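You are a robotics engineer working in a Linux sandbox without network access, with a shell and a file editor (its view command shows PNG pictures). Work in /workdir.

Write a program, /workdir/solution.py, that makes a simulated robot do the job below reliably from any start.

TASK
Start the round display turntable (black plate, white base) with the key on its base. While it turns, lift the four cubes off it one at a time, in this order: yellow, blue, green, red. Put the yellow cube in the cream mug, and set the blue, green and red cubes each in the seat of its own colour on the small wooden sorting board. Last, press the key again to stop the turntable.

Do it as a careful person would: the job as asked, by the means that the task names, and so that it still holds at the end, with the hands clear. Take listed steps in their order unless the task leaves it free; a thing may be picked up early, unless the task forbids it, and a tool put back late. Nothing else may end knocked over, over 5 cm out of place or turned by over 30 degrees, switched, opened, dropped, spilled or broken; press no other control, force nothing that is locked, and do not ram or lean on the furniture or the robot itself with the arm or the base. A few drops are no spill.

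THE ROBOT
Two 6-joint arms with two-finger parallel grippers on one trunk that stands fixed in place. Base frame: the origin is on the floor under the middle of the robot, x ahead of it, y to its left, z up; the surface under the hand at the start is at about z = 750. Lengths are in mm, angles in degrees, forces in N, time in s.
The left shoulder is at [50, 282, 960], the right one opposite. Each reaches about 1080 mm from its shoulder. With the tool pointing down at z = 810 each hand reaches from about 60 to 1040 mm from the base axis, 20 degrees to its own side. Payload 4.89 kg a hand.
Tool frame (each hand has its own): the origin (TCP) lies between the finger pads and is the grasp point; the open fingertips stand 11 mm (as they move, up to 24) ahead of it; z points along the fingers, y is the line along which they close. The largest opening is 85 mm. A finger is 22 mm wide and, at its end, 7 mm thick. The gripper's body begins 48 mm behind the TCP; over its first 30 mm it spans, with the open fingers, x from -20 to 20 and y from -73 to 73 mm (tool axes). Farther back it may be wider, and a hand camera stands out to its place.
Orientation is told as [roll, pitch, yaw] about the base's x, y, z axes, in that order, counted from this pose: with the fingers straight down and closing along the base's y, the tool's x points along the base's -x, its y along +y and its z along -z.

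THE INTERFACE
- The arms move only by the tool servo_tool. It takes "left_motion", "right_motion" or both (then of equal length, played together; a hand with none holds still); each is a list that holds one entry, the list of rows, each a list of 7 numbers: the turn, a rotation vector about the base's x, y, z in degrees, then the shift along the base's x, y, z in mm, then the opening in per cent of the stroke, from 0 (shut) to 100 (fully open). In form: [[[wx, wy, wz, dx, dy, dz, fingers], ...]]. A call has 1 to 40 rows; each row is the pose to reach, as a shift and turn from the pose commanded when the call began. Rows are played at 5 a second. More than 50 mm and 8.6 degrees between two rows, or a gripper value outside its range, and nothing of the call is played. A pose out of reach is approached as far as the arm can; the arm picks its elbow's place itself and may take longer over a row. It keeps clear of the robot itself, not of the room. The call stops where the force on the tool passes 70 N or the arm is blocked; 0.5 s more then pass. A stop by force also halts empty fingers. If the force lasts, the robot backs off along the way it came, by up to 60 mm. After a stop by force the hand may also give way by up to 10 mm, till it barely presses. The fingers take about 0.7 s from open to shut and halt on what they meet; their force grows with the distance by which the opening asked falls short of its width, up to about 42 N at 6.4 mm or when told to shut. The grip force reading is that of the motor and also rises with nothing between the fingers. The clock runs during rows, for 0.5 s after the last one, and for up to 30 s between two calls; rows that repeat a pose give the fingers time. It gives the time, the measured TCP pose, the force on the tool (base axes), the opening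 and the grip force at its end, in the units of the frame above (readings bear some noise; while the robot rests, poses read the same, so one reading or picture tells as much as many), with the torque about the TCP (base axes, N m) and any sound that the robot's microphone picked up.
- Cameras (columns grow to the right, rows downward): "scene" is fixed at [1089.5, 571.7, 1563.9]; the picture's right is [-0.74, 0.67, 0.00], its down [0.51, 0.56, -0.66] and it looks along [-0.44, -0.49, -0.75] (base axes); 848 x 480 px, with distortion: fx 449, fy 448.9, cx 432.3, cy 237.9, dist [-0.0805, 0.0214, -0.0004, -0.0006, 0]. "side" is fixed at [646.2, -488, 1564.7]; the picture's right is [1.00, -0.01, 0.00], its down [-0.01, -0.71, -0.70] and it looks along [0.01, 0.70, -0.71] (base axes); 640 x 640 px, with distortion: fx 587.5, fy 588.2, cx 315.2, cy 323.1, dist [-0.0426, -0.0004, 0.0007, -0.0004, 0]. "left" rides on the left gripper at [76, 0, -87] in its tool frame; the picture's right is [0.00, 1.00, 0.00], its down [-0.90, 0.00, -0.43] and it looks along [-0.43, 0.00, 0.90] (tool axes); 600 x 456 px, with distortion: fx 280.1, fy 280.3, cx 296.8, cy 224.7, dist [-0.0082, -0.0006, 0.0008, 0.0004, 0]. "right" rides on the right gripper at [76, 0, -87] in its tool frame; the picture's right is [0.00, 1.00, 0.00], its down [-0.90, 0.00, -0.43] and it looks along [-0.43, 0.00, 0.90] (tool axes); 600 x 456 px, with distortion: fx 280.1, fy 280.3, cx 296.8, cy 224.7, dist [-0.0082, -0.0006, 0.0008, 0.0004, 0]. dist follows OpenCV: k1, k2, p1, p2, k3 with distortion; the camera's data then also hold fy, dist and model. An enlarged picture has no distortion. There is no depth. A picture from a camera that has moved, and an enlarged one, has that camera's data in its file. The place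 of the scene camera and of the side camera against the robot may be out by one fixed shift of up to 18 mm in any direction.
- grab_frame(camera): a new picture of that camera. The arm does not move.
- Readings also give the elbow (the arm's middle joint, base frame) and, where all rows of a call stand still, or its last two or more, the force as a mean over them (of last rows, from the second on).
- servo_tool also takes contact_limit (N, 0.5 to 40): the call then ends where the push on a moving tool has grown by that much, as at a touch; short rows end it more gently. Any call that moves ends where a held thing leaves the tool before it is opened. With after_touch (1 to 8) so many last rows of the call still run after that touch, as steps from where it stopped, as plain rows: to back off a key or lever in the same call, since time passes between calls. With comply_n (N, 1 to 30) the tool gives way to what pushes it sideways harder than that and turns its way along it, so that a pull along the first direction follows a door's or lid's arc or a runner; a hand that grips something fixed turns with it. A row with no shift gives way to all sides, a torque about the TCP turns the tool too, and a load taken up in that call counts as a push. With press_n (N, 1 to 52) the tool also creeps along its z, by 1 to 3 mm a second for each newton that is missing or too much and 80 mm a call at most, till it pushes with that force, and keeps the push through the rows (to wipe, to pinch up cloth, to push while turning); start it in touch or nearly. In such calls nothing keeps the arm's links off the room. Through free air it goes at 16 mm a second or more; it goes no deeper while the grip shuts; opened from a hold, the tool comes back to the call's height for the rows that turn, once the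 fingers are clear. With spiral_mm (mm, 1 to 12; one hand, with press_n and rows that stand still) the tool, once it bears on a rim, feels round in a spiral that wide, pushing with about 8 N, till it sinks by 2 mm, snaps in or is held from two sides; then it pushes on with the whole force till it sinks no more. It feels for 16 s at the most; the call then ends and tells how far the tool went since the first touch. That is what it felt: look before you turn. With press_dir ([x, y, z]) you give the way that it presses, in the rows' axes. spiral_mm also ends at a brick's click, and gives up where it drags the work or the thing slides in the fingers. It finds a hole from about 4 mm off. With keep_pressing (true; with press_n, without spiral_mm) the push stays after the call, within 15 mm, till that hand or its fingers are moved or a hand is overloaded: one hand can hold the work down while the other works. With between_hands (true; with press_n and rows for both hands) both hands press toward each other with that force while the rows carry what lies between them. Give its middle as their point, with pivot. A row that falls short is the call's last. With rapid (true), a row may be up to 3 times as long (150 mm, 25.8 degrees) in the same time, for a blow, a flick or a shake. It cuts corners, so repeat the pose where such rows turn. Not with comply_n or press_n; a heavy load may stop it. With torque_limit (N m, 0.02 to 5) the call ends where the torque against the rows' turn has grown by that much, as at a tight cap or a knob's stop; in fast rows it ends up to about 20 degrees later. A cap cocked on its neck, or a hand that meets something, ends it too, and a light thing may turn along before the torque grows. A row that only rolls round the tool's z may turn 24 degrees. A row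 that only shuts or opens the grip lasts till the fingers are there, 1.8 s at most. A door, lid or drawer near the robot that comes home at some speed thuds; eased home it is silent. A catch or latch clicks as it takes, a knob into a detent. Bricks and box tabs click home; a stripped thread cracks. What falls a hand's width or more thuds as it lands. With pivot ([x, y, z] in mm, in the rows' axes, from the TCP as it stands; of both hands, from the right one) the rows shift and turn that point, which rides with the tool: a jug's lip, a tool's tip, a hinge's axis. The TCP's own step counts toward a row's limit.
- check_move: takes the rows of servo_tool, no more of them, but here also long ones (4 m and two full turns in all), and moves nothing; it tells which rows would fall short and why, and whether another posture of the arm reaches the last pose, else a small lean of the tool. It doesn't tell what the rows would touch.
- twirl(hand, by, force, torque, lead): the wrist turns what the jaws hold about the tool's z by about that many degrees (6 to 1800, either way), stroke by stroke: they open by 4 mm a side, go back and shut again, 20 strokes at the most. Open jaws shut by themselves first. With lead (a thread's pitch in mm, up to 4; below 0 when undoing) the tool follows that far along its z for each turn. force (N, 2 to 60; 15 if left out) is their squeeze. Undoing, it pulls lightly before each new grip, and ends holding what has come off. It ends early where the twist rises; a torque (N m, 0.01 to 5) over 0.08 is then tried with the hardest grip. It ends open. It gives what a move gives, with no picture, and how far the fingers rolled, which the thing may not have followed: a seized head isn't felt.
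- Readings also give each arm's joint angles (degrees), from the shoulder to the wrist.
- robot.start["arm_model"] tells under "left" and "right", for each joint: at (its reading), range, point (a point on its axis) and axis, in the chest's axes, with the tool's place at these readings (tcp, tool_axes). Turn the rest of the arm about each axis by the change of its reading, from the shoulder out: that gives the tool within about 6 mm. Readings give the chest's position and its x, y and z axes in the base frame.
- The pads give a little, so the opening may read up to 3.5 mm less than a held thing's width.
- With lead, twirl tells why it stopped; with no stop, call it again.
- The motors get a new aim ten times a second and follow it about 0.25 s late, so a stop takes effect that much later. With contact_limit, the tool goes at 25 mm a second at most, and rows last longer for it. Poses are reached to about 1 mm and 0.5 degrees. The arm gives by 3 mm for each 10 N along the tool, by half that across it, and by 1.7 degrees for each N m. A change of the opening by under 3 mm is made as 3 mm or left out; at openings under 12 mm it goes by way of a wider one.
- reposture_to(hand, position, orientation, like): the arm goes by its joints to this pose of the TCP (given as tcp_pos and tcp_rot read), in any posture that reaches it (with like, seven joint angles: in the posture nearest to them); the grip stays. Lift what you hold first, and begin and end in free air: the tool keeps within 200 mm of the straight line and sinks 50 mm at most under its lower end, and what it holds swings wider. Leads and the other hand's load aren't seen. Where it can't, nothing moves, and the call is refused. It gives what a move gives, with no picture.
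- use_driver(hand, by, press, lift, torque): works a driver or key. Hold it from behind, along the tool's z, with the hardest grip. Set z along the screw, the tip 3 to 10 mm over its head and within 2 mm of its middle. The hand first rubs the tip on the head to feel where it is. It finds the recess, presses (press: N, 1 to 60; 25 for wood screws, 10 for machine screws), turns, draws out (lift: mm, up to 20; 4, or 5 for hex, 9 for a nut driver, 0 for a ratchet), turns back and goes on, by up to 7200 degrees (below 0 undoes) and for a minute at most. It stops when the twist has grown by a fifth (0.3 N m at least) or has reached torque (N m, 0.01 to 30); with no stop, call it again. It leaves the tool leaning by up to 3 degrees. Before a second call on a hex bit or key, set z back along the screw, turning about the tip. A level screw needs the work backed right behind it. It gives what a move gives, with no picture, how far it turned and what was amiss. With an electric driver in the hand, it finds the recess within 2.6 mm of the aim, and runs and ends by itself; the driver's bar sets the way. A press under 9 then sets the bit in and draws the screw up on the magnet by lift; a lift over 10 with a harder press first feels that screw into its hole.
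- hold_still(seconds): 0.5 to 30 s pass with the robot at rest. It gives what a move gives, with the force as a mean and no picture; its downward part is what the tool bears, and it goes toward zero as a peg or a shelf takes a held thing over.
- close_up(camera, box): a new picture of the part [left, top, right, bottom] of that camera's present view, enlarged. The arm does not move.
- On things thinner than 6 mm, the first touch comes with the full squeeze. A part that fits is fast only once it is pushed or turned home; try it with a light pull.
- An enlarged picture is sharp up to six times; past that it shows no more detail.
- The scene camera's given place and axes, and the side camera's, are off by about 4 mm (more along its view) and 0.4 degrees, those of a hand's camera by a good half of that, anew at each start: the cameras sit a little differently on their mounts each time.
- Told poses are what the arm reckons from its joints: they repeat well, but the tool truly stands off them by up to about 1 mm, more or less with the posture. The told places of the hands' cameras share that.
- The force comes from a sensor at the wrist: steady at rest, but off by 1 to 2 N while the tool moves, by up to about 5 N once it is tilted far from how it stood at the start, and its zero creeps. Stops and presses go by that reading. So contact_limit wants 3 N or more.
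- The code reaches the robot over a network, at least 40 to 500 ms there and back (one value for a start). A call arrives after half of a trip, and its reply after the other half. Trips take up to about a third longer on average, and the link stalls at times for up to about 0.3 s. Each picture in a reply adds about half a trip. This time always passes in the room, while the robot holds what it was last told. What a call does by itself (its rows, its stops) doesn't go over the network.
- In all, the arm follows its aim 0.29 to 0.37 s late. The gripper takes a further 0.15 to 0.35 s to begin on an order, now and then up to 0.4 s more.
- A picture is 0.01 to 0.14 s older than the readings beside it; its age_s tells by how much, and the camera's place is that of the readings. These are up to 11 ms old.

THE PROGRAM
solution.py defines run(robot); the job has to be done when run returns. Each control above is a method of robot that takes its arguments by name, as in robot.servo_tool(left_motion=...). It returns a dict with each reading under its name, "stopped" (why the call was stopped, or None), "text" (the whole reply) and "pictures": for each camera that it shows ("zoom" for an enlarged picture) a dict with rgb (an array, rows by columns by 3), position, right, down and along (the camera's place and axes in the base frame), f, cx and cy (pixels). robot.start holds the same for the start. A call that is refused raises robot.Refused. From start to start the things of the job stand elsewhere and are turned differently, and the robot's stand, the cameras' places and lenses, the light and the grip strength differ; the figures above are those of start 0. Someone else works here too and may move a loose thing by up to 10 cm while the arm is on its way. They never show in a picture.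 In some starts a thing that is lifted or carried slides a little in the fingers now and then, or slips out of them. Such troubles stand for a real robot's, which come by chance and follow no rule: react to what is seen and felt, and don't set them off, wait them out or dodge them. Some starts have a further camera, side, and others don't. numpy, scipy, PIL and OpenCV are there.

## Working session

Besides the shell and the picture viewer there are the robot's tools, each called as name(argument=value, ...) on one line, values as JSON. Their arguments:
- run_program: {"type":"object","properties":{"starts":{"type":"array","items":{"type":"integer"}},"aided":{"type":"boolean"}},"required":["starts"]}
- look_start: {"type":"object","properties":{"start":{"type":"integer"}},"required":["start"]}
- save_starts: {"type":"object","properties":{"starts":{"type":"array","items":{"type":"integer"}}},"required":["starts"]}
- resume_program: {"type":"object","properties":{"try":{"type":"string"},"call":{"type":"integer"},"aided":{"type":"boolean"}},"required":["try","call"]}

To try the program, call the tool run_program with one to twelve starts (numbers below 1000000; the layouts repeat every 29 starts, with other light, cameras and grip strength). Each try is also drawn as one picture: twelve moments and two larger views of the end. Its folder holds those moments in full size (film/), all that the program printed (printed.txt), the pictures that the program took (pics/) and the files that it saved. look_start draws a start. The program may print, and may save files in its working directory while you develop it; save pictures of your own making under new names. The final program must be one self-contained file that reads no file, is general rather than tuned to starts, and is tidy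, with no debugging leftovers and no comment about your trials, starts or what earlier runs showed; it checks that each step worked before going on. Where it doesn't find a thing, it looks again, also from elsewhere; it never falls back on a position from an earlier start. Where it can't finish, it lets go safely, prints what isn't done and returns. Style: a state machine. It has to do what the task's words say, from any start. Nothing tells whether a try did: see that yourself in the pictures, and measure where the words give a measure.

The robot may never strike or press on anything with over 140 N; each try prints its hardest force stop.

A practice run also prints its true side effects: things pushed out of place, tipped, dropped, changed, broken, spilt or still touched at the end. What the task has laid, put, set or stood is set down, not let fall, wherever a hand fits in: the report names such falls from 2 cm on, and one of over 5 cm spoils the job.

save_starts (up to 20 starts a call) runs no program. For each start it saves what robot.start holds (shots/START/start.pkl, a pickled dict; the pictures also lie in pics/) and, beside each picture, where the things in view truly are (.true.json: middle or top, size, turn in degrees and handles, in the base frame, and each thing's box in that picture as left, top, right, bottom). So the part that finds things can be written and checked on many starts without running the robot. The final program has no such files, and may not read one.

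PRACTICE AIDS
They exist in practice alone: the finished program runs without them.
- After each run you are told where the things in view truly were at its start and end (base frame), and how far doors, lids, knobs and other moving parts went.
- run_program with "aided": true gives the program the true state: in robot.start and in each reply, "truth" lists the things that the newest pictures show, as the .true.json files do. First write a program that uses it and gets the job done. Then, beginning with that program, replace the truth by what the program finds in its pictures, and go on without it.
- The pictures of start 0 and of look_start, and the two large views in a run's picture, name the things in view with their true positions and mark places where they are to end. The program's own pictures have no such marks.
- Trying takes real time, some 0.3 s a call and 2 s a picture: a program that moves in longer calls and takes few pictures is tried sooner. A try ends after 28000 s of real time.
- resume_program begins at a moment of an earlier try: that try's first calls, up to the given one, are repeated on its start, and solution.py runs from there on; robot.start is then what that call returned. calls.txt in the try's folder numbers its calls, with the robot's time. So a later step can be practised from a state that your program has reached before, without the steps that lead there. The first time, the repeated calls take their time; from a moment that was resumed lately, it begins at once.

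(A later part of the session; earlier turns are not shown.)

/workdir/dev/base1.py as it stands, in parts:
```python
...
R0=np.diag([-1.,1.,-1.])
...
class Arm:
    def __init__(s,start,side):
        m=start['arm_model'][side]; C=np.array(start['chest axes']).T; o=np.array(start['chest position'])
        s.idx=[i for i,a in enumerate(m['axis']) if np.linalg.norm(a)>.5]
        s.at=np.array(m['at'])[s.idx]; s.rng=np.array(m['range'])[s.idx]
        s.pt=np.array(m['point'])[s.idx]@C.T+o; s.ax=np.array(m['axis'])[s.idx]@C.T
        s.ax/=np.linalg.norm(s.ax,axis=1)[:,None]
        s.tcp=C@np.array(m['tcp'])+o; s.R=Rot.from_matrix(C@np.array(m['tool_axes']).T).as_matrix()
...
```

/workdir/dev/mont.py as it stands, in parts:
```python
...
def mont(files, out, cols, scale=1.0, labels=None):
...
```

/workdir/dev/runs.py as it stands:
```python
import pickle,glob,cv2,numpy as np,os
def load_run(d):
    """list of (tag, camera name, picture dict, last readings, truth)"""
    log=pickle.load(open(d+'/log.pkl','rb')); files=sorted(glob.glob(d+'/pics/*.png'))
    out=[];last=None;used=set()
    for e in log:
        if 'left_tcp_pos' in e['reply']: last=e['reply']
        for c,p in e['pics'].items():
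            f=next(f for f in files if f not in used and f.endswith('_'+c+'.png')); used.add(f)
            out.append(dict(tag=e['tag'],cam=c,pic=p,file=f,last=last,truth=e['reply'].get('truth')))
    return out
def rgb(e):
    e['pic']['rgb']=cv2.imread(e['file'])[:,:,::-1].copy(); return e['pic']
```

run_program(starts=[1,4,6,14,18,22], aided=true)

```text
start 1: the program ran to its end; ended at 154 s after 88 calls; force stops 0; side effects: none; picture: runs/005_start1/film.png
truly, at the start (base frame, mm): turntable key middle [781.0, 209.0, 772.0], slid to -0.0 (shut 0.0, open 2.0); cube middle [849.0, 141.0, 892.0], turned -135.0 degrees; cocoa mug top [1027.0, 330.0, 757.0], turned -80.0 degrees; cube middle [849.0, 141.0, 862.0], turned -135.0 degrees; blue seat of the sorting board top [626.0, -39.0, 756.0], turned -135.0 degrees; cube middle [849.0, 141.0, 832.0], turned -135.0 degrees; green seat of the sorting board top [665.0, 0.0, 756.0], turned -135.0 degrees; cube middle [849.0, 141.0, 802.0], turned -135.0 degrees; red seat of the sorting board top [704.0, 39.0, 756.0], turned -135.0 degrees; sorting board middle [665.0, 0.0, 758.0], turned -135.0 degrees; barrel plug middle [765.0, -295.0, 755.0], turned 63.0 degrees
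truly, at the end (base frame, mm): turntable key middle [781.0, 209.0, 772.0], slid to -0.0 (shut 0.0, open 2.0); cube middle [1031.0, 330.0, 772.0], turned -83.0 degrees; cocoa mug top [1027.0, 330.0, 757.0], turned -80.0 degrees; cube middle [627.0, -39.0, 771.0], turned -135.0 degrees; blue seat of the sorting board top [626.0, -39.0, 756.0], turned -135.0 degrees; cube middle [665.0, 0.0, 771.0], turned 135.0 degrees; green seat of the sorting board top [665.0, 0.0, 756.0], turned -135.0 degrees; cube middle [705.0, 39.0, 771.0], turned 45.0 degrees; red seat of the sorting board top [704.0, 39.0, 756.0], turned -135.0 degrees; turntable plate middle [849.0, 141.0, 784.0], turned to 2953.6 degrees (shut 0.0, open 360.0); display turntable middle [837.0, 153.0, 765.0], turned -135.0 degrees; sorting board middle [665.0, 0.0, 758.0], turned -135.0 degrees; mug middle [1030.0, 312.0, 797.0], turned -80.0 degrees
truly, parts that move: turntable key slides from 0 (shut) to 2 (open) mm: -0 at the start, -0 to -0 on the way, -0 at the end; turntable plate turns from 0 (shut) to 360 (open) degrees: 0 at the start, 0 to 2953.6 on the way, 2953.6 at the end; read key slides from 0 (shut) to 2 (open) mm: -0 at the start, -0 to -0 on the way, -0 at the end
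96894 21.50260405]
move left 8 [705.1  38.  861.5] -> [705.0, 38.3, 861.8] [-0.1, -0.3, -44.8] t 125.4 F [0.0, 0.6, 0.1] gap 30.0 35.1 stop None []
move left 2 [705.1  38.  872.5] -> [705.2, 38.2, 872.0] [-0.1, 0.2, -45.3] t 126.5 F [0.2, 0.0, 0.0] gap 30.0 35.5 stop None []
seat [704.  39. 756.] {'name': 'red seat of the sorting board', 'top': [704.0, 39.0, 756.0], 'size': [34.0, 34.0], 'yaw': -135.0}
move left 3 [705.1  38.  807.5] -> [704.9, 37.3, 807.7] [0.3, -0.2, -44.8] t 128.1 F [0.1, 0.1, 0.5] gap 30.0 34.8 stop None []
move left 12 [705.1  38.  787.5] -> [705.5, 37.6, 792.2] [-0.2, -0.2, -45.3] t 130.8 F [0.4, 0.2, 1.5] gap 30.0 36.0 stop stopped in row 11 (left hand): the force on the tool changed by as much as was asked; the commanded pose now lies on the row's line, as far along as the tool got ["stopped in row 11 (left hand): the force on the tool changed by as much as was asked; the commanded pose now lies on the row's line, as far along as the tool got"]
move left 4 [705.5  37.6 792.2] -> [705.5, 37.5, 792.3] [-0.2, 0.3, -45.3] t 132.8 F [0.6, 0.2, 1.1] gap 42.9 0.0 stop None []
move left 4 [705.1  38.  867.5] -> [704.5, 38.5, 867.3] [-0.1, -0.2, -44.8] t 134.3 F [0.0, 0.3, -0.2] gap 42.9 0.1 stop None []
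move left 2 [704.  39. 847.] -> [704.3, 39.2, 847.1] [0.3, -0.1, -45.3] t 135.6 F [0.5, 0.1, 0.5] gap 42.9 0.2 stop None []
move left 13 [781. 209. 960.] -> [781.2, 209.1, 959.7] [-0.3, 0.0, 45.2] t 139.0 F [0.1, -0.2, -0.1] gap 85.1 0.0 stop None []
key now {'name': 'turntable key', 'centre': [781.0, 209.0, 772.0], 'handles': [[781.0, 209.0, 774.0]], 'moves': 'slides', 'axis': [0.0, 0.0, -1.0], 'now': -0.0, 'shut_open': [0.0, 2.0]}
move left 3 [781.2 209.1 959.7] -> [781.2, 209.0, 959.7] [-0.3, 0.0, 45.1] t 141.5 F [0.1, -0.2, 0.0] gap 0.0 21.6 stop None []
move left 6 [781. 209. 808.] -> [780.4, 209.0, 808.0] [-0.1, 0.1, 45.2] t 143.5 F [0.2, 0.0, 0.8] gap 0.0 21.9 stop None []
move left 16 [780.4 209.  807. ] -> [780.5, 209.0, 815.5] [-0.1, 0.2, 45.2] t 147.5 F [0.2, 0.1, 0.2] gap 0.0 21.5 stop None ['a touch in row 12; it went on from row 15', 'heard: click']
move left 6 [781. 209. 960.] -> [781.4, 209.0, 960.0] [-0.1, 0.1, 45.2] t 149.4 F [0.1, 0.5, 0.4] gap 0.0 22.0 stop None []
move left 8 [ 700.  250. 1050.] -> [700.1, 249.9, 1050.2] [-0.1, -38.2, 38.8] t 152.0 F [0.9, 0.4, 1.2] gap 30.0 0.0 stop None []
move left 4 [ 700.  250. 1050.] -> [700.0, 249.9, 1050.3] [-0.1, -38.2, 38.3] t 153.7 F [1.3, 0.3, 1.0] gap 0.0 28.3 stop None []

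start 4: the program ran to its end; ended at 164 s after 84 calls; force stops 0; side effects: none; picture: runs/005_start4/film.png
truly, at the start (base frame, mm): turntable key middle [728.0, -21.0, 772.0], slid to -0.0 (shut 0.0, open 2.0); cube middle [795.0, -88.0, 892.0], turned -135.0 degrees; cocoa mug top [1021.0, -18.0, 757.0], turned 107.0 degrees; cube middle [795.0, -88.0, 862.0], turned -135.0 degrees; blue seat of the sorting board top [573.0, -269.0, 756.0], turned -135.0 degrees; cube middle [795.0, -88.0, 832.0], turned -135.0 degrees; green seat of the sorting board top [612.0, -230.0, 756.0], turned -135.0 degrees; cube middle [795.0, -88.0, 802.0], turned -135.0 degrees; red seat of the sorting board top [651.0, -191.0, 756.0], turned -135.0 degrees; bauble middle [974.0, -483.0, 1032.0], turned -105.0 degrees; barrel plug middle [730.0, -402.0, 755.0], turned 63.0 degrees; ferrite bead middle [785.0, -423.0, 756.0], turned 65.0 degrees; bauble middle [1029.0, -476.0, 1188.0], turned -112.0 degrees; sorting board middle [612.0, -230.0, 758.0], turned -135.0 degrees; bauble middle [1051.0, -400.0, 1110.0], turned -137.0 degrees; bauble middle [1062.0, -359.0, 1032.0], turned -146.0 degrees
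truly, at the end (base frame, mm): turntable key middle [728.0, -21.0, 772.0], slid to -0.0 (shut 0.0, open 2.0); cube middle [1029.0, -15.0, 778.0], turned -159.0 degrees; cocoa mug top [1021.0, -19.0, 757.0], turned 108.0 degrees; cube middle [573.0, -269.0, 771.0], turned -45.0 degrees; blue seat of the sorting board top [573.0, -269.0, 756.0], turned -135.0 degrees; cube middle [612.0, -231.0, 771.0], turned -45.0 degrees; green seat of the sorting board top [612.0, -230.0, 756.0], turned -135.0 degrees; cube middle [651.0, -191.0, 771.0], turned -45.0 degrees; red seat of the sorting board top [651.0, -191.0, 756.0], turned -135.0 degrees; turntable plate middle [795.0, -88.0, 784.0], turned to 3243.1 degrees (shut 0.0, open 360.0); display turntable middle [784.0, -77.0, 765.0], turned -135.0 degrees; sorting board middle [612.0, -230.0, 758.0], turned -135.0 degrees; mug middle [1015.0, -2.0, 797.0], turned 108.0 degrees; barrel plug middle [730.0, -402.0, 755.0], turned 63.0 degrees
truly, parts that move: turntable key slides from 0 (shut) to 2 (open) mm: -0 at the start, -0 to -0 on the way, -0 at the end; turntable plate turns from 0 (shut) to 360 (open) degrees: -0 at the start, -0 to 3243.1 on the way, 3243.1 at the end; read key slides from 0 (shut) to 2 (open) mm: -0 at the start, -0 to -0 on the way, -0 at the end
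, 'yaw': 122.0, 'tilt': 0, 'foot_top_z': [787.0, 817.0]}
move right 34 [796.  -89.  859.5] -> [796.0, -89.2, 860.1] [-0.1, -0.1, 48.1] t 134.3 F [0.3, 0.8, -0.1] gap 30.0 25.5 stop None []
in hand [-0.11203565  0.17039313 21.09996242]
move right 7 [ 651.  -191.2  861.2] -> [650.6, -191.4, 860.8] [-0.1, -0.1, 45.0] t 137.1 F [0.5, 0.5, 0.3] gap 30.0 25.8 stop None []
move right 2 [ 651.  -191.2  872.1] -> [651.3, -190.6, 872.1] [-0.1, -0.1, 45.0] t 138.5 F [-0.5, 0.0, -0.4] gap 30.0 26.1 stop None []
seat [ 651. -191.  756.] {'name': 'red seat of the sorting board', 'top': [651.0, -191.0, 756.0], 'size': [34.0, 34.0], 'yaw': -135.0}
move right 3 [ 651.  -191.2  807.1] -> [650.7, -191.2, 806.8] [0.0, 0.0, 45.0] t 140.5 F [-0.4, -0.5, 0.7] gap 30.0 26.0 stop None []
move right 11 [ 651.  -191.2  787.1] -> [651.6, -191.2, 792.6] [0.0, 0.0, 45.0] t 143.4 F [-0.1, 1.2, 1.6] gap 30.0 25.6 stop stopped in row 11 (right hand): the force on the tool changed by as much as was asked; the commanded pose now lies on the row's line, as far along as the tool got ["stopped in row 11 (right hand): the force on the tool changed by as much as was asked; the commanded pose now lies on the row's line, as far along as the tool got"]
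move right 4 [ 651.6 -191.2  792.6] -> [651.5, -191.2, 792.6] [0.0, 0.0, 45.0] t 145.6 F [0.0, 1.5, 0.6] gap 42.8 0.1 stop None []
move right 4 [ 651.  -191.2  867.1] -> [651.2, -191.1, 866.8] [0.0, 0.0, 45.0] t 147.5 F [0.1, 0.0, -0.4] gap 42.8 0.1 stop None []
move right 2 [ 651. -191.  847.] -> [650.9, -191.2, 846.8] [0.0, 0.0, 45.0] t 149.3 F [0.0, -0.4, 0.5] gap 42.8 0.0 stop None []
move right 8 [728. -21. 960.] -> [728.1, -20.8, 960.0] [0.0, 0.1, 45.0] t 151.9 F [-0.1, 0.4, 0.3] gap 85.2 0.1 stop None []
key now {'name': 'turntable key', 'centre': [728.0, -21.0, 772.0], 'handles': [[728.0, -21.0, 774.0]], 'moves': 'slides', 'axis': [0.0, 0.0, -1.0], 'now': -0.0, 'shut_open': [0.0, 2.0]}
move right 3 [728.1 -20.8 960. ] -> [727.8, -20.8, 960.1] [0.0, 0.1, 45.0] t 155.0 F [-0.3, 0.2, 0.4] gap 0.0 18.9 stop None []
move right 6 [728. -21. 808.] -> [728.1, -21.3, 808.0] [0.0, 0.1, 45.0] t 157.2 F [0.2, 0.4, 0.5] gap 0.0 19.0 stop None []
move right 16 [728.1 -21.3 807. ] -> [728.3, -21.4, 816.0] [0.0, 0.0, 45.0] t 161.6 F [0.2, 0.1, -1.3] gap 0.0 18.5 stop None ['a touch in row 12; it went on from row 15', 'heard: click']
move right 6 [728. -21. 960.] -> [727.7, -21.2, 959.5] [0.0, 0.0, 45.0] t 163.8 F [-0.6, -0.5, -0.5] gap 0.0 18.6 stop None []

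start 6: the program ran to its end; ended at 167 s after 86 calls; force stops 0; side effects: none; picture: runs/005_start6/film.png
truly, at the start (base frame, mm): turntable key middle [583.0, -130.0, 772.0], slid to -0.0 (shut 0.0, open 2.0); cube middle [651.0, -198.0, 892.0], turned -135.0 degrees; cube middle [651.0, -198.0, 862.0], turned -135.0 degrees; blue seat of the sorting board top [428.0, -378.0, 756.0], turned -135.0 degrees; cube middle [651.0, -198.0, 832.0], turned -135.0 degrees; green seat of the sorting board top [467.0, -339.0, 756.0], turned -135.0 degrees; cube middle [651.0, -198.0, 802.0], turned -135.0 degrees; red seat of the sorting board top [506.0, -300.0, 756.0], turned -135.0 degrees; turntable plate middle [651.0, -198.0, 784.0], turned to 0.0 degrees (shut 0.0, open 360.0); display turntable middle [639.0, -187.0, 765.0], turned -135.0 degrees; sorting board middle [467.0, -339.0, 758.0], turned -135.0 degrees; barrel plug middle [765.0, -437.0, 755.0], turned 63.0 degrees
truly, at the end (base frame, mm): turntable key middle [583.0, -130.0, 772.0], slid to -0.0 (shut 0.0, open 2.0); cube middle [845.0, -253.0, 772.0], turned -166.0 degrees; cocoa mug top [846.0, -254.0, 757.0], turned -27.0 degrees; cube middle [428.0, -378.0, 771.0], turned -45.0 degrees; blue seat of the sorting board top [428.0, -378.0, 756.0], turned -135.0 degrees; cube middle [468.0, -339.0, 771.0], turned -45.0 degrees; green seat of the sorting board top [467.0, -339.0, 756.0], turned -135.0 degrees; cube middle [506.0, -299.0, 771.0], turned -45.0 degrees; red seat of the sorting board top [506.0, -300.0, 756.0], turned -135.0 degrees; turntable plate middle [651.0, -198.0, 784.0], turned to 3213.8 degrees (shut 0.0, open 360.0); display turntable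 middle [639.0, -187.0, 765.0], turned -135.0 degrees; sorting board middle [467.0, -339.0, 758.0], turned -135.0 degrees; mug middle [862.0, -262.0, 797.0], turned -27.0 degrees; barrel plug middle [765.0, -437.0, 755.0], turned 63.0 degrees
truly, parts that move: turntable key slides from 0 (shut) to 2 (open) mm: -0 at the start, -0 to -0 on the way, -0 at the end; turntable plate turns from 0 (shut) to 360 (open) degrees: 0 at the start, 0 to 3213.8 on the way, 3213.8 at the end; read key slides from 0 (shut) to 2 (open) mm: -0 at the start, -0 to -0 on the way, -0 at the end
foot_top_z': [787.0, 817.0]}
move right 35 [ 651.  -198.   859.5] -> [650.9, -198.1, 859.7] [-0.2, -0.1, 44.1] t 137.7 F [-0.2, 0.3, -0.2] gap 30.0 37.9 stop None []
in hand [ 1.30876154  0.05225659 20.69769099]
move right 7 [ 507.  -299.1  860.7] -> [506.9, -298.6, 860.6] [0.0, 0.0, 45.2] t 140.5 F [0.3, 0.4, 0.3] gap 30.0 38.3 stop None []
move right 2 [ 507.  -299.1  871.7] -> [507.0, -299.6, 871.8] [0.0, 0.0, 45.2] t 141.8 F [-0.3, 0.7, 0.3] gap 30.0 37.4 stop None []
seat [ 506. -300.  756.] {'name': 'red seat of the sorting board', 'top': [506.0, -300.0, 756.0], 'size': [34.0, 34.0], 'yaw': -135.0}
move right 3 [ 507.  -299.1  806.7] -> [506.9, -298.8, 806.1] [0.0, 0.0, 45.2] t 143.9 F [0.2, 0.5, 1.0] gap 30.0 37.5 stop None []
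move right 11 [ 507.  -299.1  786.7] -> [506.9, -298.7, 791.7] [0.0, 0.0, 44.7] t 146.7 F [0.5, -0.3, 1.7] gap 30.0 37.6 stop stopped in row 10 (right hand): the force on the tool changed by as much as was asked; the commanded pose now lies on the row's line, as far along as the tool got ["stopped in row 10 (right hand): the force on the tool changed by as much as was asked; the commanded pose now lies on the row's line, as far along as the tool got"]
move right 4 [ 506.9 -298.7  791.7] -> [506.8, -298.6, 791.7] [0.0, 0.0, 44.7] t 148.6 F [0.4, -0.3, 1.0] gap 42.8 0.1 stop None []
move right 4 [ 507.  -299.1  866.7] -> [506.9, -299.7, 866.7] [0.0, 0.2, 45.2] t 150.4 F [-0.3, 0.2, 0.5] gap 42.8 0.1 stop None []
move right 2 [ 506. -300.  847.] -> [506.4, -300.3, 847.1] [0.4, -0.1, 44.7] t 152.3 F [0.2, 0.5, 1.1] gap 42.8 0.1 stop None []
move right 8 [ 583. -130.  960.] -> [582.6, -129.5, 960.0] [-0.3, -0.3, 45.0] t 154.9 F [-0.1, 0.1, 0.6] gap 85.2 0.1 stop None []
key now {'name': 'turntable key', 'centre': [583.0, -130.0, 772.0], 'handles': [[583.0, -130.0, 774.0]], 'moves': 'slides', 'axis': [0.0, 0.0, -1.0], 'now': -0.0, 'shut_open': [0.0, 2.0]}
move right 3 [ 582.6 -129.5  960. ] -> [582.7, -129.7, 960.1] [-0.2, -0.3, 45.0] t 157.8 F [-0.1, 0.0, 0.6] gap 0.0 28.6 stop None []
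move right 6 [ 583. -130.  808.] -> [583.1, -129.9, 807.7] [-0.2, -0.3, 45.0] t 160.0 F [-0.5, 0.3, 1.4] gap 0.0 28.4 stop None []
move right 16 [ 583.1 -129.9  806.7] -> [582.7, -129.6, 815.8] [-0.2, -0.3, 45.0] t 164.1 F [1.0, 0.5, 0.7] gap 0.0 28.3 stop None ['a touch in row 12; it went on from row 15', 'heard: click']
move right 6 [ 583. -130.  960.] -> [583.3, -130.7, 960.3] [-0.3, -0.3, 45.0] t 166.3 F [0.3, 0.2, 0.4] gap 0.0 28.4 stop None []

start 14: the program ran to its end; ended at 145 s after 84 calls; force stops 0; side effects: none; picture: runs/005_start14/film.png
truly, at the start (base frame, mm): turntable key middle [588.0, 190.0, 772.0], slid to -0.0 (shut 0.0, open 2.0); cube middle [655.0, 122.0, 892.0], turned -135.0 degrees; cocoa mug top [937.0, 149.0, 757.0], turned -86.0 degrees; cube middle [655.0, 122.0, 862.0], turned -135.0 degrees; blue seat of the sorting board top [433.0, -58.0, 756.0], turned -135.0 degrees; cube middle [655.0, 122.0, 832.0], turned -135.0 degrees; green seat of the sorting board top [472.0, -19.0, 756.0], turned -135.0 degrees; cube middle [655.0, 122.0, 802.0], turned -135.0 degrees; red seat of the sorting board top [511.0, 20.0, 756.0], turned -135.0 degrees; sorting board middle [472.0, -19.0, 758.0], turned -135.0 degrees; turntable plate middle [655.0, 122.0, 784.0], turned to -0.0 degrees (shut 0.0, open 360.0)
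truly, at the end (base frame, mm): turntable key middle [588.0, 190.0, 772.0], slid to -0.0 (shut 0.0, open 2.0); cube middle [939.0, 148.0, 772.0], turned -104.0 degrees; cocoa mug top [937.0, 149.0, 757.0], turned -86.0 degrees; cube middle [433.0, -58.0, 771.0], turned -135.0 degrees; blue seat of the sorting board top [433.0, -58.0, 756.0], turned -135.0 degrees; cube middle [473.0, -18.0, 771.0], turned 135.0 degrees; green seat of the sorting board top [472.0, -19.0, 756.0], turned -135.0 degrees; cube middle [510.0, 20.0, 771.0], turned -45.0 degrees; red seat of the sorting board top [511.0, 20.0, 756.0], turned -135.0 degrees; turntable plate middle [656.0, 122.0, 784.0], turned to 2841.8 degrees (shut 0.0, open 360.0); display turntable middle [644.0, 134.0, 765.0], turned -135.0 degrees; sorting board middle [472.0, -19.0, 758.0], turned -135.0 degrees; mug middle [938.0, 131.0, 797.0], turned -86.0 degrees
truly, parts that move: turntable key slides from 0 (shut) to 2 (open) mm: -0 at the start, -0 to -0 on the way, -0 at the end; turntable plate turns from 0 (shut) to 360 (open) degrees: -0 at the start, -0 to 2841.8 on the way, 2841.8 at the end; read key slides from 0 (shut) to 2 (open) mm: -0 at the start, -0 to -0 on the way, -0 at the end
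 802.0], 'size': [30.0, 30.0, 30.0], 'yaw': -115.0, 'tilt': 0, 'foot_top_z': [787.0, 817.0]}
move left 19 [655.  123.  859.5] -> [654.3, 123.0, 858.9] [0.1, -0.3, -2.7] t 118.9 F [-0.4, 0.0, -0.1] gap 30.0 40.3 stop None []
in hand [-1.58865787  0.04358846 20.90871269]
move left 7 [509.8  21.1 860.9] -> [510.7, 21.1, 860.9] [-0.3, -0.1, -45.2] t 121.2 F [0.6, -0.3, 0.6] gap 30.0 41.5 stop None []
move left 2 [509.8  21.1 871.9] -> [509.7, 21.5, 871.9] [0.3, 0.2, -45.2] t 122.3 F [-0.2, -0.3, -0.6] gap 30.0 41.1 stop None []
seat [511.  20. 756.] {'name': 'red seat of the sorting board', 'top': [511.0, 20.0, 756.0], 'size': [34.0, 34.0], 'yaw': -135.0}
move left 3 [509.8  21.1 806.9] -> [509.3, 21.0, 807.1] [0.0, -0.1, -44.6] t 123.8 F [-0.6, 0.2, 0.2] gap 30.0 41.2 stop None []
move left 12 [509.8  21.1 786.9] -> [509.8, 20.8, 791.9] [0.1, -0.1, -45.1] t 126.6 F [0.4, -0.2, 0.1] gap 30.0 40.7 stop stopped in row 11 (left hand): the force on the tool changed by as much as was asked; the commanded pose now lies on the row's line, as far along as the tool got ["stopped in row 11 (left hand): the force on the tool changed by as much as was asked; the commanded pose now lies on the row's line, as far along as the tool got"]
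move left 4 [509.8  20.8 791.9] -> [509.8, 20.8, 791.9] [0.1, -0.1, -45.1] t 128.5 F [0.4, -0.2, -0.6] gap 42.8 0.1 stop None []
move left 4 [509.8  21.1 866.9] -> [509.7, 20.9, 867.3] [-0.1, 0.2, -45.1] t 130.0 F [0.2, 0.4, -0.1] gap 42.8 0.1 stop None []
move left 2 [511.  20. 847.] -> [511.0, 20.0, 846.3] [0.1, -0.2, -45.1] t 131.2 F [0.5, -0.3, 0.7] gap 42.8 0.1 stop None []
move left 13 [588. 190. 960.] -> [588.4, 189.9, 960.3] [-0.3, 0.0, 45.0] t 134.6 F [-0.1, 0.0, 0.2] gap 85.2 0.0 stop None []
key now {'name': 'turntable key', 'centre': [588.0, 190.0, 772.0], 'handles': [[588.0, 190.0, 774.0]], 'moves': 'slides', 'axis': [0.0, 0.0, -1.0], 'now': -0.0, 'shut_open': [0.0, 2.0]}
move left 3 [588.4 189.9 960.3] -> [588.4, 189.9, 960.4] [-0.3, 0.0, 45.0] t 137.0 F [0.0, -0.1, 0.3] gap 0.0 32.3 stop None []
move left 6 [588. 190. 808.] -> [587.6, 190.2, 807.5] [-0.3, 0.0, 44.9] t 138.9 F [-0.1, -0.3, -0.5] gap 0.0 32.8 stop None []
move left 16 [587.6 190.2 806.5] -> [587.7, 190.4, 816.4] [-0.3, 0.0, 45.0] t 142.7 F [0.2, -0.2, 0.2] gap 0.0 32.1 stop None ['a touch in row 11; it went on from row 15', 'heard: click']
move left 6 [588. 190. 960.] -> [588.1, 189.6, 959.8] [-0.3, 0.0, 45.0] t 144.7 F [0.3, 0.1, 0.2] gap 0.0 32.0 stop None []

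start 18: the program ran to its end; ended at 144 s after 84 calls; force stops 0; side effects: none; picture: runs/005_start18/film.png
truly, at the start (base frame, mm): turntable key middle [433.0, 550.0, 772.0], slid to -0.0 (shut 0.0, open 2.0); cube middle [529.0, 550.0, 892.0], turned -90.0 degrees; cocoa mug top [727.0, 778.0, 757.0], turned 82.0 degrees; cube middle [529.0, 550.0, 862.0], turned -90.0 degrees; blue seat of the sorting board top [499.0, 265.0, 756.0], turned -90.0 degrees; cube middle [529.0, 550.0, 832.0], turned -90.0 degrees; green seat of the sorting board top [499.0, 320.0, 756.0], turned -90.0 degrees; cube middle [529.0, 550.0, 802.0], turned -90.0 degrees; red seat of the sorting board top [499.0, 375.0, 756.0], turned -90.0 degrees; turntable plate middle [529.0, 550.0, 784.0], turned to 0.0 degrees (shut 0.0, open 360.0); display turntable middle [513.0, 550.0, 765.0], turned -90.0 degrees; sorting board middle [499.0, 320.0, 758.0], turned -90.0 degrees
truly, at the end (base frame, mm): turntable key middle [433.0, 550.0, 772.0], slid to -0.0 (shut 0.0, open 2.0); cube middle [727.0, 778.0, 772.0], turned -62.0 degrees; cocoa mug top [727.0, 778.0, 757.0], turned 82.0 degrees; cube middle [500.0, 265.0, 771.0], turned -91.0 degrees; blue seat of the sorting board top [499.0, 265.0, 756.0], turned -90.0 degrees; cube middle [499.0, 320.0, 771.0], turned 180.0 degrees; green seat of the sorting board top [499.0, 320.0, 756.0], turned -90.0 degrees; cube middle [499.0, 375.0, 771.0], turned 0.0 degrees; red seat of the sorting board top [499.0, 375.0, 756.0], turned -90.0 degrees; turntable plate middle [529.0, 550.0, 784.0], turned to 2827.9 degrees (shut 0.0, open 360.0); display turntable middle [513.0, 550.0, 765.0], turned -90.0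 degrees; sorting board middle [499.0, 320.0, 758.0], turned -90.0 degrees; mug middle [730.0, 796.0, 797.0], turned 82.0 degrees
truly, parts that move: turntable key slides from 0 (shut) to 2 (open) mm: -0 at the start, -0 to -0 on the way, -0 at the end; turntable plate turns from 0 (shut) to 360 (open) degrees: 0 at the start, 0 to 2827.9 on the way, 2827.9 at the end; read key slides from 0 (shut) to 2 (open) mm: -0 at the start, -0 to -0 on the way, -0 at the end
0, 550.0, 802.0], 'size': [30.0, 30.0, 30.0], 'yaw': -75.0, 'tilt': 0, 'foot_top_z': [787.0, 817.0]}
move left 19 [529.  550.  859.5] -> [529.4, 549.9, 859.7] [0.0, 0.2, 39.3] t 118.6 F [-0.2, 0.3, -1.0] gap 29.9 41.3 stop None []
in hand [-0.59989548 -0.3026445  20.69803207]
move left 7 [498.4 375.3 860.7] -> [498.2, 375.2, 860.4] [-0.2, 0.0, 0.2] t 120.8 F [-0.5, 0.6, 0.2] gap 29.9 40.4 stop None []
move left 2 [498.4 375.3 871.7] -> [498.4, 375.4, 871.7] [0.2, -0.2, 0.2] t 122.0 F [0.1, 0.2, -0.5] gap 29.9 41.1 stop None []
seat [499. 375. 756.] {'name': 'red seat of the sorting board', 'top': [499.0, 375.0, 756.0], 'size': [34.0, 34.0], 'yaw': -90.0}
move left 3 [498.4 375.3 806.7] -> [497.7, 375.7, 806.9] [-0.2, 0.0, -0.3] t 123.4 F [-0.1, 0.2, 0.5] gap 29.9 41.3 stop None []
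move left 12 [498.4 375.3 786.7] -> [498.6, 375.3, 793.5] [-0.2, 0.0, -0.3] t 125.9 F [-0.1, 0.2, 1.0] gap 29.9 40.2 stop stopped in row 10 (left hand): the force on the tool changed by as much as was asked; the commanded pose now lies on the row's line, as far along as the tool got ["stopped in row 10 (left hand): the force on the tool changed by as much as was asked; the commanded pose now lies on the row's line, as far along as the tool got"]
move left 4 [498.6 375.3 793.5] -> [498.5, 375.3, 793.5] [-0.2, 0.0, -0.3] t 127.9 F [-0.5, 0.0, 1.0] gap 42.8 0.0 stop None []
move left 4 [498.4 375.3 866.7] -> [498.9, 375.4, 866.6] [0.4, 0.1, 0.0] t 129.4 F [0.1, 0.6, -0.8] gap 42.8 0.1 stop None []
move left 2 [499. 375. 847.] -> [498.6, 374.5, 847.0] [0.0, 0.3, 0.0] t 130.7 F [0.3, 0.1, 0.3] gap 42.8 0.1 stop None []
move left 13 [433. 550. 960.] -> [433.1, 550.8, 959.8] [0.2, -0.1, 90.2] t 134.0 F [0.0, -0.1, -0.4] gap 85.3 0.0 stop None []
key now {'name': 'turntable key', 'centre': [433.0, 550.0, 772.0], 'handles': [[433.0, 550.0, 774.0]], 'moves': 'slides', 'axis': [0.0, 0.0, -1.0], 'now': -0.0, 'shut_open': [0.0, 2.0]}
move left 3 [433.1 550.8 959.8] -> [433.1, 550.7, 959.7] [0.2, -0.1, 90.1] t 136.2 F [-0.2, -0.3, -0.2] gap 0.0 33.2 stop None []
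move left 6 [433. 550. 808.] -> [433.4, 549.2, 808.5] [0.2, -0.1, 90.1] t 138.2 F [0.2, 0.3, 0.0] gap 0.0 32.8 stop None []
move left 16 [433.4 549.2 807.5] -> [433.3, 548.9, 816.1] [0.2, -0.1, 90.1] t 142.1 F [0.0, 0.6, -0.4] gap 0.0 32.8 stop None ['a touch in row 11; it went on from row 15', 'heard: click']
move left 6 [433. 550. 960.] -> [433.1, 550.8, 960.3] [-0.1, -0.3, 90.1] t 144.0 F [0.0, -0.1, -0.2] gap 0.0 32.8 stop None []

start 22: the program ran to its end; ended at 182 s after 86 calls; force stops 0; side effects: none; picture: runs/005_start22/film.png
truly, at the start (base frame, mm): turntable key middle [791.0, -83.0, 772.0], slid to -0.0 (shut 0.0, open 2.0); cube middle [858.0, -151.0, 892.0], turned -135.0 degrees; cocoa mug top [1006.0, 135.0, 757.0], turned 40.0 degrees; cube middle [858.0, -151.0, 862.0], turned -135.0 degrees; blue seat of the sorting board top [636.0, -332.0, 756.0], turned -135.0 degrees; cube middle [858.0, -151.0, 832.0], turned -135.0 degrees; green seat of the sorting board top [675.0, -293.0, 756.0], turned -135.0 degrees; cube middle [858.0, -151.0, 802.0], turned -135.0 degrees; red seat of the sorting board top [714.0, -254.0, 756.0], turned -135.0 degrees; sorting board middle [675.0, -293.0, 758.0], turned -135.0 degrees; barrel plug middle [730.0, -401.0, 755.0], turned 63.0 degrees
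truly, at the end (base frame, mm): turntable key middle [791.0, -83.0, 772.0], slid to -0.0 (shut 0.0, open 2.0); cube middle [1010.0, 134.0, 772.0], turned -110.0 degrees; cocoa mug top [1006.0, 135.0, 757.0], turned 40.0 degrees; cube middle [637.0, -332.0, 771.0], turned -45.0 degrees; blue seat of the sorting board top [636.0, -332.0, 756.0], turned -135.0 degrees; cube middle [676.0, -294.0, 771.0], turned -45.0 degrees; green seat of the sorting board top [675.0, -293.0, 756.0], turned -135.0 degrees; cube middle [713.0, -254.0, 771.0], turned -45.0 degrees; red seat of the sorting board top [714.0, -254.0, 756.0], turned -135.0 degrees; turntable plate middle [858.0, -151.0, 784.0], turned to 3602.6 degrees (shut 0.0, open 360.0); display turntable middle [847.0, -140.0, 765.0], turned -135.0 degrees; sorting board middle [675.0, -293.0, 758.0], turned -135.0 degrees; mug middle [1020.0, 147.0, 797.0], turned 40.0 degrees; barrel plug middle [730.0, -401.0, 755.0], turned 63.0 degrees; bauble middle [1062.0, -359.0, 1032.0], turned -146.0 degrees; ferrite bead middle [785.0, -423.0, 756.0], turned 65.0 degrees
truly, parts that move: turntable key slides from 0 (shut) to 2 (open) mm: -0 at the start, -0 to -0 on the way, -0 at the end; turntable plate turns from 0 (shut) to 360 (open) degrees: 0 at the start, 0 to 3602.6 on the way, 3602.6 at the end; read key slides from 0 (shut) to 2 (open) mm: -0 at the start, -0 to -0 on the way, -0 at the end
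 0, 'foot_top_z': [787.0, 817.0]}
move right 32 [ 859.  -151.   859.5] -> [859.0, -150.9, 859.6] [0.0, -0.1, 42.3] t 152.1 F [-0.2, 0.2, -0.9] gap 30.1 36.9 stop None []
in hand [ 0.10500024 -0.07396311 21.59984964]
move right 7 [ 714.  -253.9  861.6] -> [714.4, -254.2, 861.5] [-0.1, -0.2, 45.0] t 154.9 F [0.0, -0.1, -0.4] gap 30.1 37.1 stop None []
move right 2 [ 714.  -253.9  872.6] -> [713.9, -253.5, 873.0] [-0.1, 0.3, 45.0] t 156.3 F [-0.5, -0.4, -0.2] gap 30.1 37.0 stop None []
seat [ 714. -254.  756.] {'name': 'red seat of the sorting board', 'top': [714.0, -254.0, 756.0], 'size': [34.0, 34.0], 'yaw': -135.0}
move right 3 [ 714.  -253.9  807.6] -> [714.1, -253.8, 807.8] [0.0, -0.1, 45.0] t 158.4 F [-0.4, -0.7, -0.1] gap 30.1 37.4 stop None []
move right 12 [ 714.  -253.9  787.6] -> [713.9, -253.9, 792.2] [0.0, -0.1, 45.1] t 161.3 F [0.3, -0.1, 0.8] gap 30.1 36.6 stop stopped in row 11 (right hand): the force on the tool changed by as much as was asked; the commanded pose now lies on the row's line, as far along as the tool got ["stopped in row 11 (right hand): the force on the tool changed by as much as was asked; the commanded pose now lies on the row's line, as far along as the tool got"]
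move right 4 [ 713.9 -253.9  792.2] -> [713.9, -253.9, 792.2] [0.0, -0.1, 45.1] t 163.6 F [0.0, -0.3, 0.2] gap 42.8 0.1 stop None []
move right 4 [ 714.  -253.9  867.6] -> [713.9, -253.9, 867.3] [0.0, -0.1, 45.0] t 165.4 F [-0.1, 0.2, -0.2] gap 42.8 0.1 stop None []
move right 2 [ 714. -254.  847.] -> [714.2, -253.8, 847.6] [0.0, 0.4, 45.1] t 167.4 F [-0.1, -0.3, 0.2] gap 42.8 0.0 stop None []
move right 8 [791. -83. 960.] -> [790.7, -83.5, 959.3] [0.2, -0.1, 44.5] t 170.0 F [-0.3, -0.4, -0.1] gap 85.1 0.0 stop None []
key now {'name': 'turntable key', 'centre': [791.0, -83.0, 772.0], 'handles': [[791.0, -83.0, 774.0]], 'moves': 'slides', 'axis': [0.0, 0.0, -1.0], 'now': -0.0, 'shut_open': [0.0, 2.0]}
move right 3 [790.7 -83.5 959.3] -> [790.7, -83.4, 959.5] [0.2, -0.2, 44.5] t 172.9 F [-0.1, -0.4, -0.1] gap 0.0 20.0 stop None []
move right 6 [791. -83. 808.] -> [791.2, -83.3, 807.8] [0.2, -0.2, 44.5] t 175.3 F [0.0, -0.4, 0.0] gap 0.0 19.8 stop None []
move right 16 [791.2 -83.3 806.8] -> [791.4, -83.3, 816.3] [0.2, -0.2, 44.5] t 179.6 F [-0.3, 0.0, -0.3] gap 0.0 20.4 stop None ['a touch in row 12; it went on from row 15', 'heard: click']
move right 6 [791. -83. 960.] -> [791.1, -82.6, 960.6] [0.2, -0.2, 44.5] t 181.7 F [0.1, 0.0, -0.6] gap 0.0 20.3 stop None []
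```

```bash
cd /workdir/runs; for s in 1 4 6 14 18 22; do echo == $s; grep -B1 -A3 MUG 005_start$s/printed.txt | cut -c1-200; grep "^[0-9]" 005_start$s/printed.txt | cut -c1-30 | tr '\n' ';'; echo; done; grep -n "" 005_start4/printed.txt | sed -n 3,16p | cut -c1-200; cd ../dev;  python3 - <<'E'
from runs import *; from mont import mont; from kin import *
L=load_run('../runs/005_start1')
S=[e for e in L if e['tag'].startswith(('gripper'))]
for e in S:
    s=e['last'];p=e['pic'];R=Rot.from_euler('xyz',s['left_tcp_rot'],degrees=True).as_matrix()@R0; t=np.array(s['left_tcp_pos'])
    im=cv2.imread(e['file']); 
    ys,zs=np.meshgrid(np.arange(-100,100,.25),np.arange(-130,50,.25))
    P=t+ys[...,None]*R[:,1]+zs[...,None]*R[:,2]-p['position']; z=P@p['along']
    w=cv2.remap(im,(p['cx']+p['f']*(P@p['right'])/z).astype('f4'),(p['cy']+p['f']*(P@p['down'])/z).astype('f4'),1)
    w=(255*(w/255)**.6).astype('u1')
    for k in range(0,800,40): w[::4,k]=(0,0,255)
    for k in range(0,720,40): w[k,::4]=(0,0,255); cv2.putText(w,str(k//4-130),(0,k),0,.4,(255,0,0))
    e['w']=w
mont([e['w'] for e in S],'a.png',2)
S=[]
for s in (1,4,6,14,18,22):
    L=load_run(f'../runs/005_start{s}'); S+=[e for e in L if e['tag'].startswith('mug')]
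mont([e['file'] for e in S],'b.png',4,0.6,[e['tag'] for e in S])
E
```

```text
== 1
move left 32 [1028.3  330.7  808.5] -> [1028.2, 330.0, 830.8] [0.3, -18.1, -5.4] t 50.8 F [-0.3, -1.5, 1.5] gap 30.0 35.2 stop stopped in row 26 (left hand): the force on the tool changed by as much a
MUG tilt 18 cube centre at [1034.66478646  329.40116809  807.35670807] off [ 1.11210183 -0.11501962 24.3       ]
move left 2 [1028.2  330.   837.8] -> [1028.3, 330.1, 837.6] [0.3, -18.1, -5.4] t 52.1 F [0.5, 0.0, 0.0] gap 30.0 35.9 stop None []
move left 4 [1028.3  330.1  837.6] -> [1028.3, 330.1, 837.6] [0.3, -18.1, -5.4] t 54.0 F [0.3, -0.2, -0.1] gap 35.5 0.1 stop None []
move left 4 [1028.3  330.7  938.5] -> [1028.3, 330.5, 938.9] [-0.1, -18.0, -5.3] t 55.6 F [-0.2, -0.2, 0.0] gap 35.5 0.0 stop None []
30.5 31.6 32.9 {'name': 'cube';61.0 62.1 63.3 {'name': 'cube';87.8 88.9 90.2 {'name': 'cube';113.0 114.1 115.3 {'name': 'cu;
== 4
move right 32 [1014.6  -23.1  803.6] -> [1015.0, -23.4, 840.6] [-0.2, -40.3, 22.7] t 51.5 F [0.7, 0.7, 0.4] gap 30.0 25.8 stop stopped in row 22 (right hand): the force on the tool changed by as much 
MUG tilt 40 cube centre at [1030.33732882  -16.01827642  822.10009455] off [-0.99822684  0.978775   25.10011041]
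move right 2 [1015.   -23.4  847.6] -> [1015.0, -23.5, 847.5] [-0.2, -40.4, 22.6] t 53.5 F [1.1, 0.7, -1.4] gap 30.0 25.2 stop None []
move right 4 [1015.   -23.5  847.5] -> [1015.0, -23.5, 847.5] [-0.2, -40.4, 22.6] t 55.7 F [1.4, 0.4, -1.3] gap 36.0 0.0 stop None []
move right 4 [1014.6  -23.1  933.6] -> [1014.1, -22.7, 933.4] [-0.2, -39.6, 22.7] t 57.5 F [1.1, 1.1, -1.4] gap 36.0 0.0 stop None []
31.8 33.1 34.9 {'name': 'cube';63.9 65.2 66.9 {'name': 'cube';94.7 96.0 97.8 {'name': 'cube';123.4 124.7 126.4 {'name': 'cu;
== 6
move right 32 [ 845.  -253.7  808.6] -> [845.4, -254.0, 827.5] [0.1, 0.3, 12.1] t 55.4 F [0.0, -0.4, 1.6] gap 30.0 38.0 stop stopped in row 27 (right hand): the force on the tool changed by as much as
MUG tilt 0 cube centre at [ 845.33303218 -253.6687681   803.9005127 ] off [-0.12751835  0.29672193 23.59969693]
move right 2 [ 845.4 -254.   834.5] -> [845.4, -253.6, 834.5] [0.1, 0.2, 11.6] t 57.2 F [0.1, -0.2, 0.9] gap 30.0 37.8 stop None []
move right 4 [ 845.4 -253.6  834.5] -> [845.4, -253.6, 834.5] [0.1, 0.2, 11.6] t 59.4 F [0.2, -0.5, 0.8] gap 35.6 0.1 stop None []
move right 4 [ 845.  -253.7  938.6] -> [844.4, -253.7, 938.9] [0.2, -0.2, 12.1] t 61.2 F [0.1, -0.5, 0.8] gap 35.6 0.1 stop None []
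36.0 37.3 39.0 {'name': 'cube';67.1 68.4 70.1 {'name': 'cube';97.8 99.1 100.8 {'name': 'cube;126.5 127.9 129.8 {'name': 'cu;
== 14
move left 32 [936.9 149.7 808.7] -> [937.0, 149.9, 828.6] [0.0, -3.9, -17.4] t 50.6 F [-0.4, -1.1, 1.0] gap 30.0 40.7 stop stopped in row 26 (left hand): the force on the tool changed by as much as wa
MUG tilt 4 cube centre at [938.63895211 149.54022364 804.8588038 ] off [-0.05290683  0.14680043 23.79990862]
move left 2 [937.  149.9 835.6] -> [937.1, 150.0, 835.7] [-0.1, -3.9, -17.4] t 51.8 F [0.2, -0.5, 0.0] gap 30.0 40.0 stop None []
move left 4 [937.1 150.  835.7] -> [937.1, 150.0, 835.7] [-0.1, -3.9, -17.4] t 53.6 F [0.2, -0.6, 0.0] gap 35.6 0.0 stop None []
move left 4 [936.9 149.7 938.7] -> [935.8, 149.8, 938.4] [0.0, -4.2, -16.9] t 55.2 F [0.3, -0.3, 0.0] gap 35.6 0.1 stop None []
30.4 31.4 32.6 {'name': 'cube';60.7 61.7 62.9 {'name': 'cube';87.0 88.0 89.2 {'name': 'cube';112.2 113.2 114.4 {'name': 'cu;
== 18
move left 31 [727.2 777.3 809.6] -> [727.1, 777.2, 827.2] [-0.1, -0.1, 28.1] t 50.2 F [-0.5, 1.2, 1.1] gap 29.9 40.8 stop stopped in row 27 (left hand): the force on the tool changed by as much as was
MUG tilt 0 cube centre at [727.35594501 777.02075868 802.5979195 ] off [-0.09841225 -0.23572723 24.60273862]
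move left 2 [727.1 777.2 834.2] -> [727.0, 776.9, 834.1] [-0.1, -0.2, 28.1] t 51.4 F [0.6, 0.4, -0.7] gap 29.9 40.5 stop None []
move left 4 [727.  776.9 834.1] -> [727.0, 776.9, 834.1] [-0.1, -0.2, 28.1] t 53.4 F [0.3, 0.7, -0.4] gap 35.7 0.0 stop None []
move left 5 [727.2 777.3 939.6] -> [727.6, 777.9, 939.7] [0.1, 0.3, 28.1] t 55.1 F [-0.3, 0.2, -0.7] gap 35.7 0.0 stop None []
30.5 31.6 32.7 {'name': 'cube';60.6 61.7 62.8 {'name': 'cube';87.0 88.1 89.3 {'name': 'cube';111.8 112.8 114.0 {'name': 'cu;
== 22
move left 32 [1005.2  134.9  807.1] -> [1005.0, 135.2, 832.5] [-0.2, -21.7, -17.0] t 56.9 F [0.8, 0.7, 1.2] gap 30.1 36.5 stop stopped in row 25 (left hand): the force on the tool changed by as much a
MUG tilt 22 cube centre at [1013.75705351  132.38872138  810.38324784] off [-0.36703116 -0.04452356 23.95001682]
move left 2 [1005.   135.2  839.5] -> [1005.1, 135.2, 839.5] [-0.1, -21.8, -17.0] t 58.7 F [0.5, 0.4, -1.3] gap 30.1 36.8 stop None []
move left 4 [1005.1  135.2  839.5] -> [1005.1, 135.2, 839.6] [-0.1, -21.8, -17.0] t 60.9 F [0.0, 0.5, -1.1] gap 35.6 0.1 stop None []
move left 4 [1005.2  134.9  937.1] -> [1005.4, 135.0, 937.2] [0.0, -22.1, -16.7] t 62.7 F [0.7, 0.1, -0.8] gap 36.0 0.0 stop None []
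37.0 38.3 40.1 {'name': 'cube';81.3 82.6 84.4 {'name': 'cube';113.1 114.4 116.3 {'name': 'cu;141.5 142.8 144.7 {'name': 'cu;
3:move right 12 [ 795.  -88. 1000.] -> [794.6, -87.6, 999.4] [-0.1, -0.1, 24.3] t 8.3 F [-0.2, 0.2, 0.5] gap 85.2 0.1 stop None []
4:move right 9 [1021.  -18.  930.] -> [1021.1, -18.2, 930.3] [0.1, -37.8, 22.6] t 11.7 F [0.5, 0.3, -2.0] gap 85.2 0.1 stop None []
5:move right 9 [ 795.  -88. 1000.] -> [795.0, -87.9, 1000.6] [0.0, -0.3, 24.3] t 14.9 F [0.2, 0.4, 0.3] gap 85.2 0.0 stop None []
6:move right 4 [728. -21. 960.] -> [728.5, -21.3, 959.3] [0.0, -0.1, 45.1] t 16.7 F [-0.3, 0.4, 0.5] gap 85.2 0.1 stop None []
7:key now {'name': 'turntable key', 'centre': [728.0, -21.0, 772.0], 'handles': [[728.0, -21.0, 774.0]], 'moves': 'slides', 'axis': [0.0, 0.0, -1.0], 'now': -0.0, 'shut_open': [0.0, 2.0]}
8:move right 3 [728.5 -21.3 959.3] -> [728.6, -21.5, 959.4] [-0.1, 0.1, 45.0] t 19.5 F [-0.1, 0.3, -0.3] gap 0.0 21.4 stop None []
9:move right 6 [728. -21. 808.] -> [727.6, -21.0, 808.2] [-0.1, 0.2, 45.0] t 21.8 F [-0.4, 0.8, 0.8] gap 0.0 20.8 stop None []
10:move right 16 [727.6 -21.  807.2] -> [727.5, -21.0, 815.7] [-0.1, 0.1, 45.0] t 26.1 F [0.1, 1.1, -0.6] gap 0.0 20.8 stop None ['a touch in row 12; it went on from row 15', 'heard: click']
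11:move right 6 [728. -21. 960.] -> [728.0, -21.2, 960.5] [-0.1, 0.1, 45.0] t 28.3 F [-0.4, 0.2, 0.3] gap 0.0 21.0 stop None []
12:move right 6 [795. -88. 962.] -> [795.4, -87.4, 961.2] [0.2, 0.2, 7.4] t 30.5 F [0.0, 0.5, 0.5] gap 85.2 0.0 stop None []
13:31.8 33.1 34.9 {'name': 'cube', 'centre': [795.0, -88.0, 892.0], 'size': [30.0, 30.0, 30.0], 'yaw': 85.0, 'tilt': 0, 'foot_top_z': [877.0, 907.0]}
14:move right 22 [795.  -88.  952.5] -> [795.0, -88.4, 953.1] [-0.1, -0.1, 48.1] t 40.3 F [-0.3, 0.7, -0.2] gap 30.0 25.3 stop None []
15:in hand [-0.99822684  0.978775   25.10011041]
16:move right 8 [1007.   -24.9  934.7] -> [1006.6, -24.9, 934.4] [0.1, -35.9, 22.8] t 43.7 F [0.8, 0.1, -0.6] gap 30.0 26.0 stop None []
```

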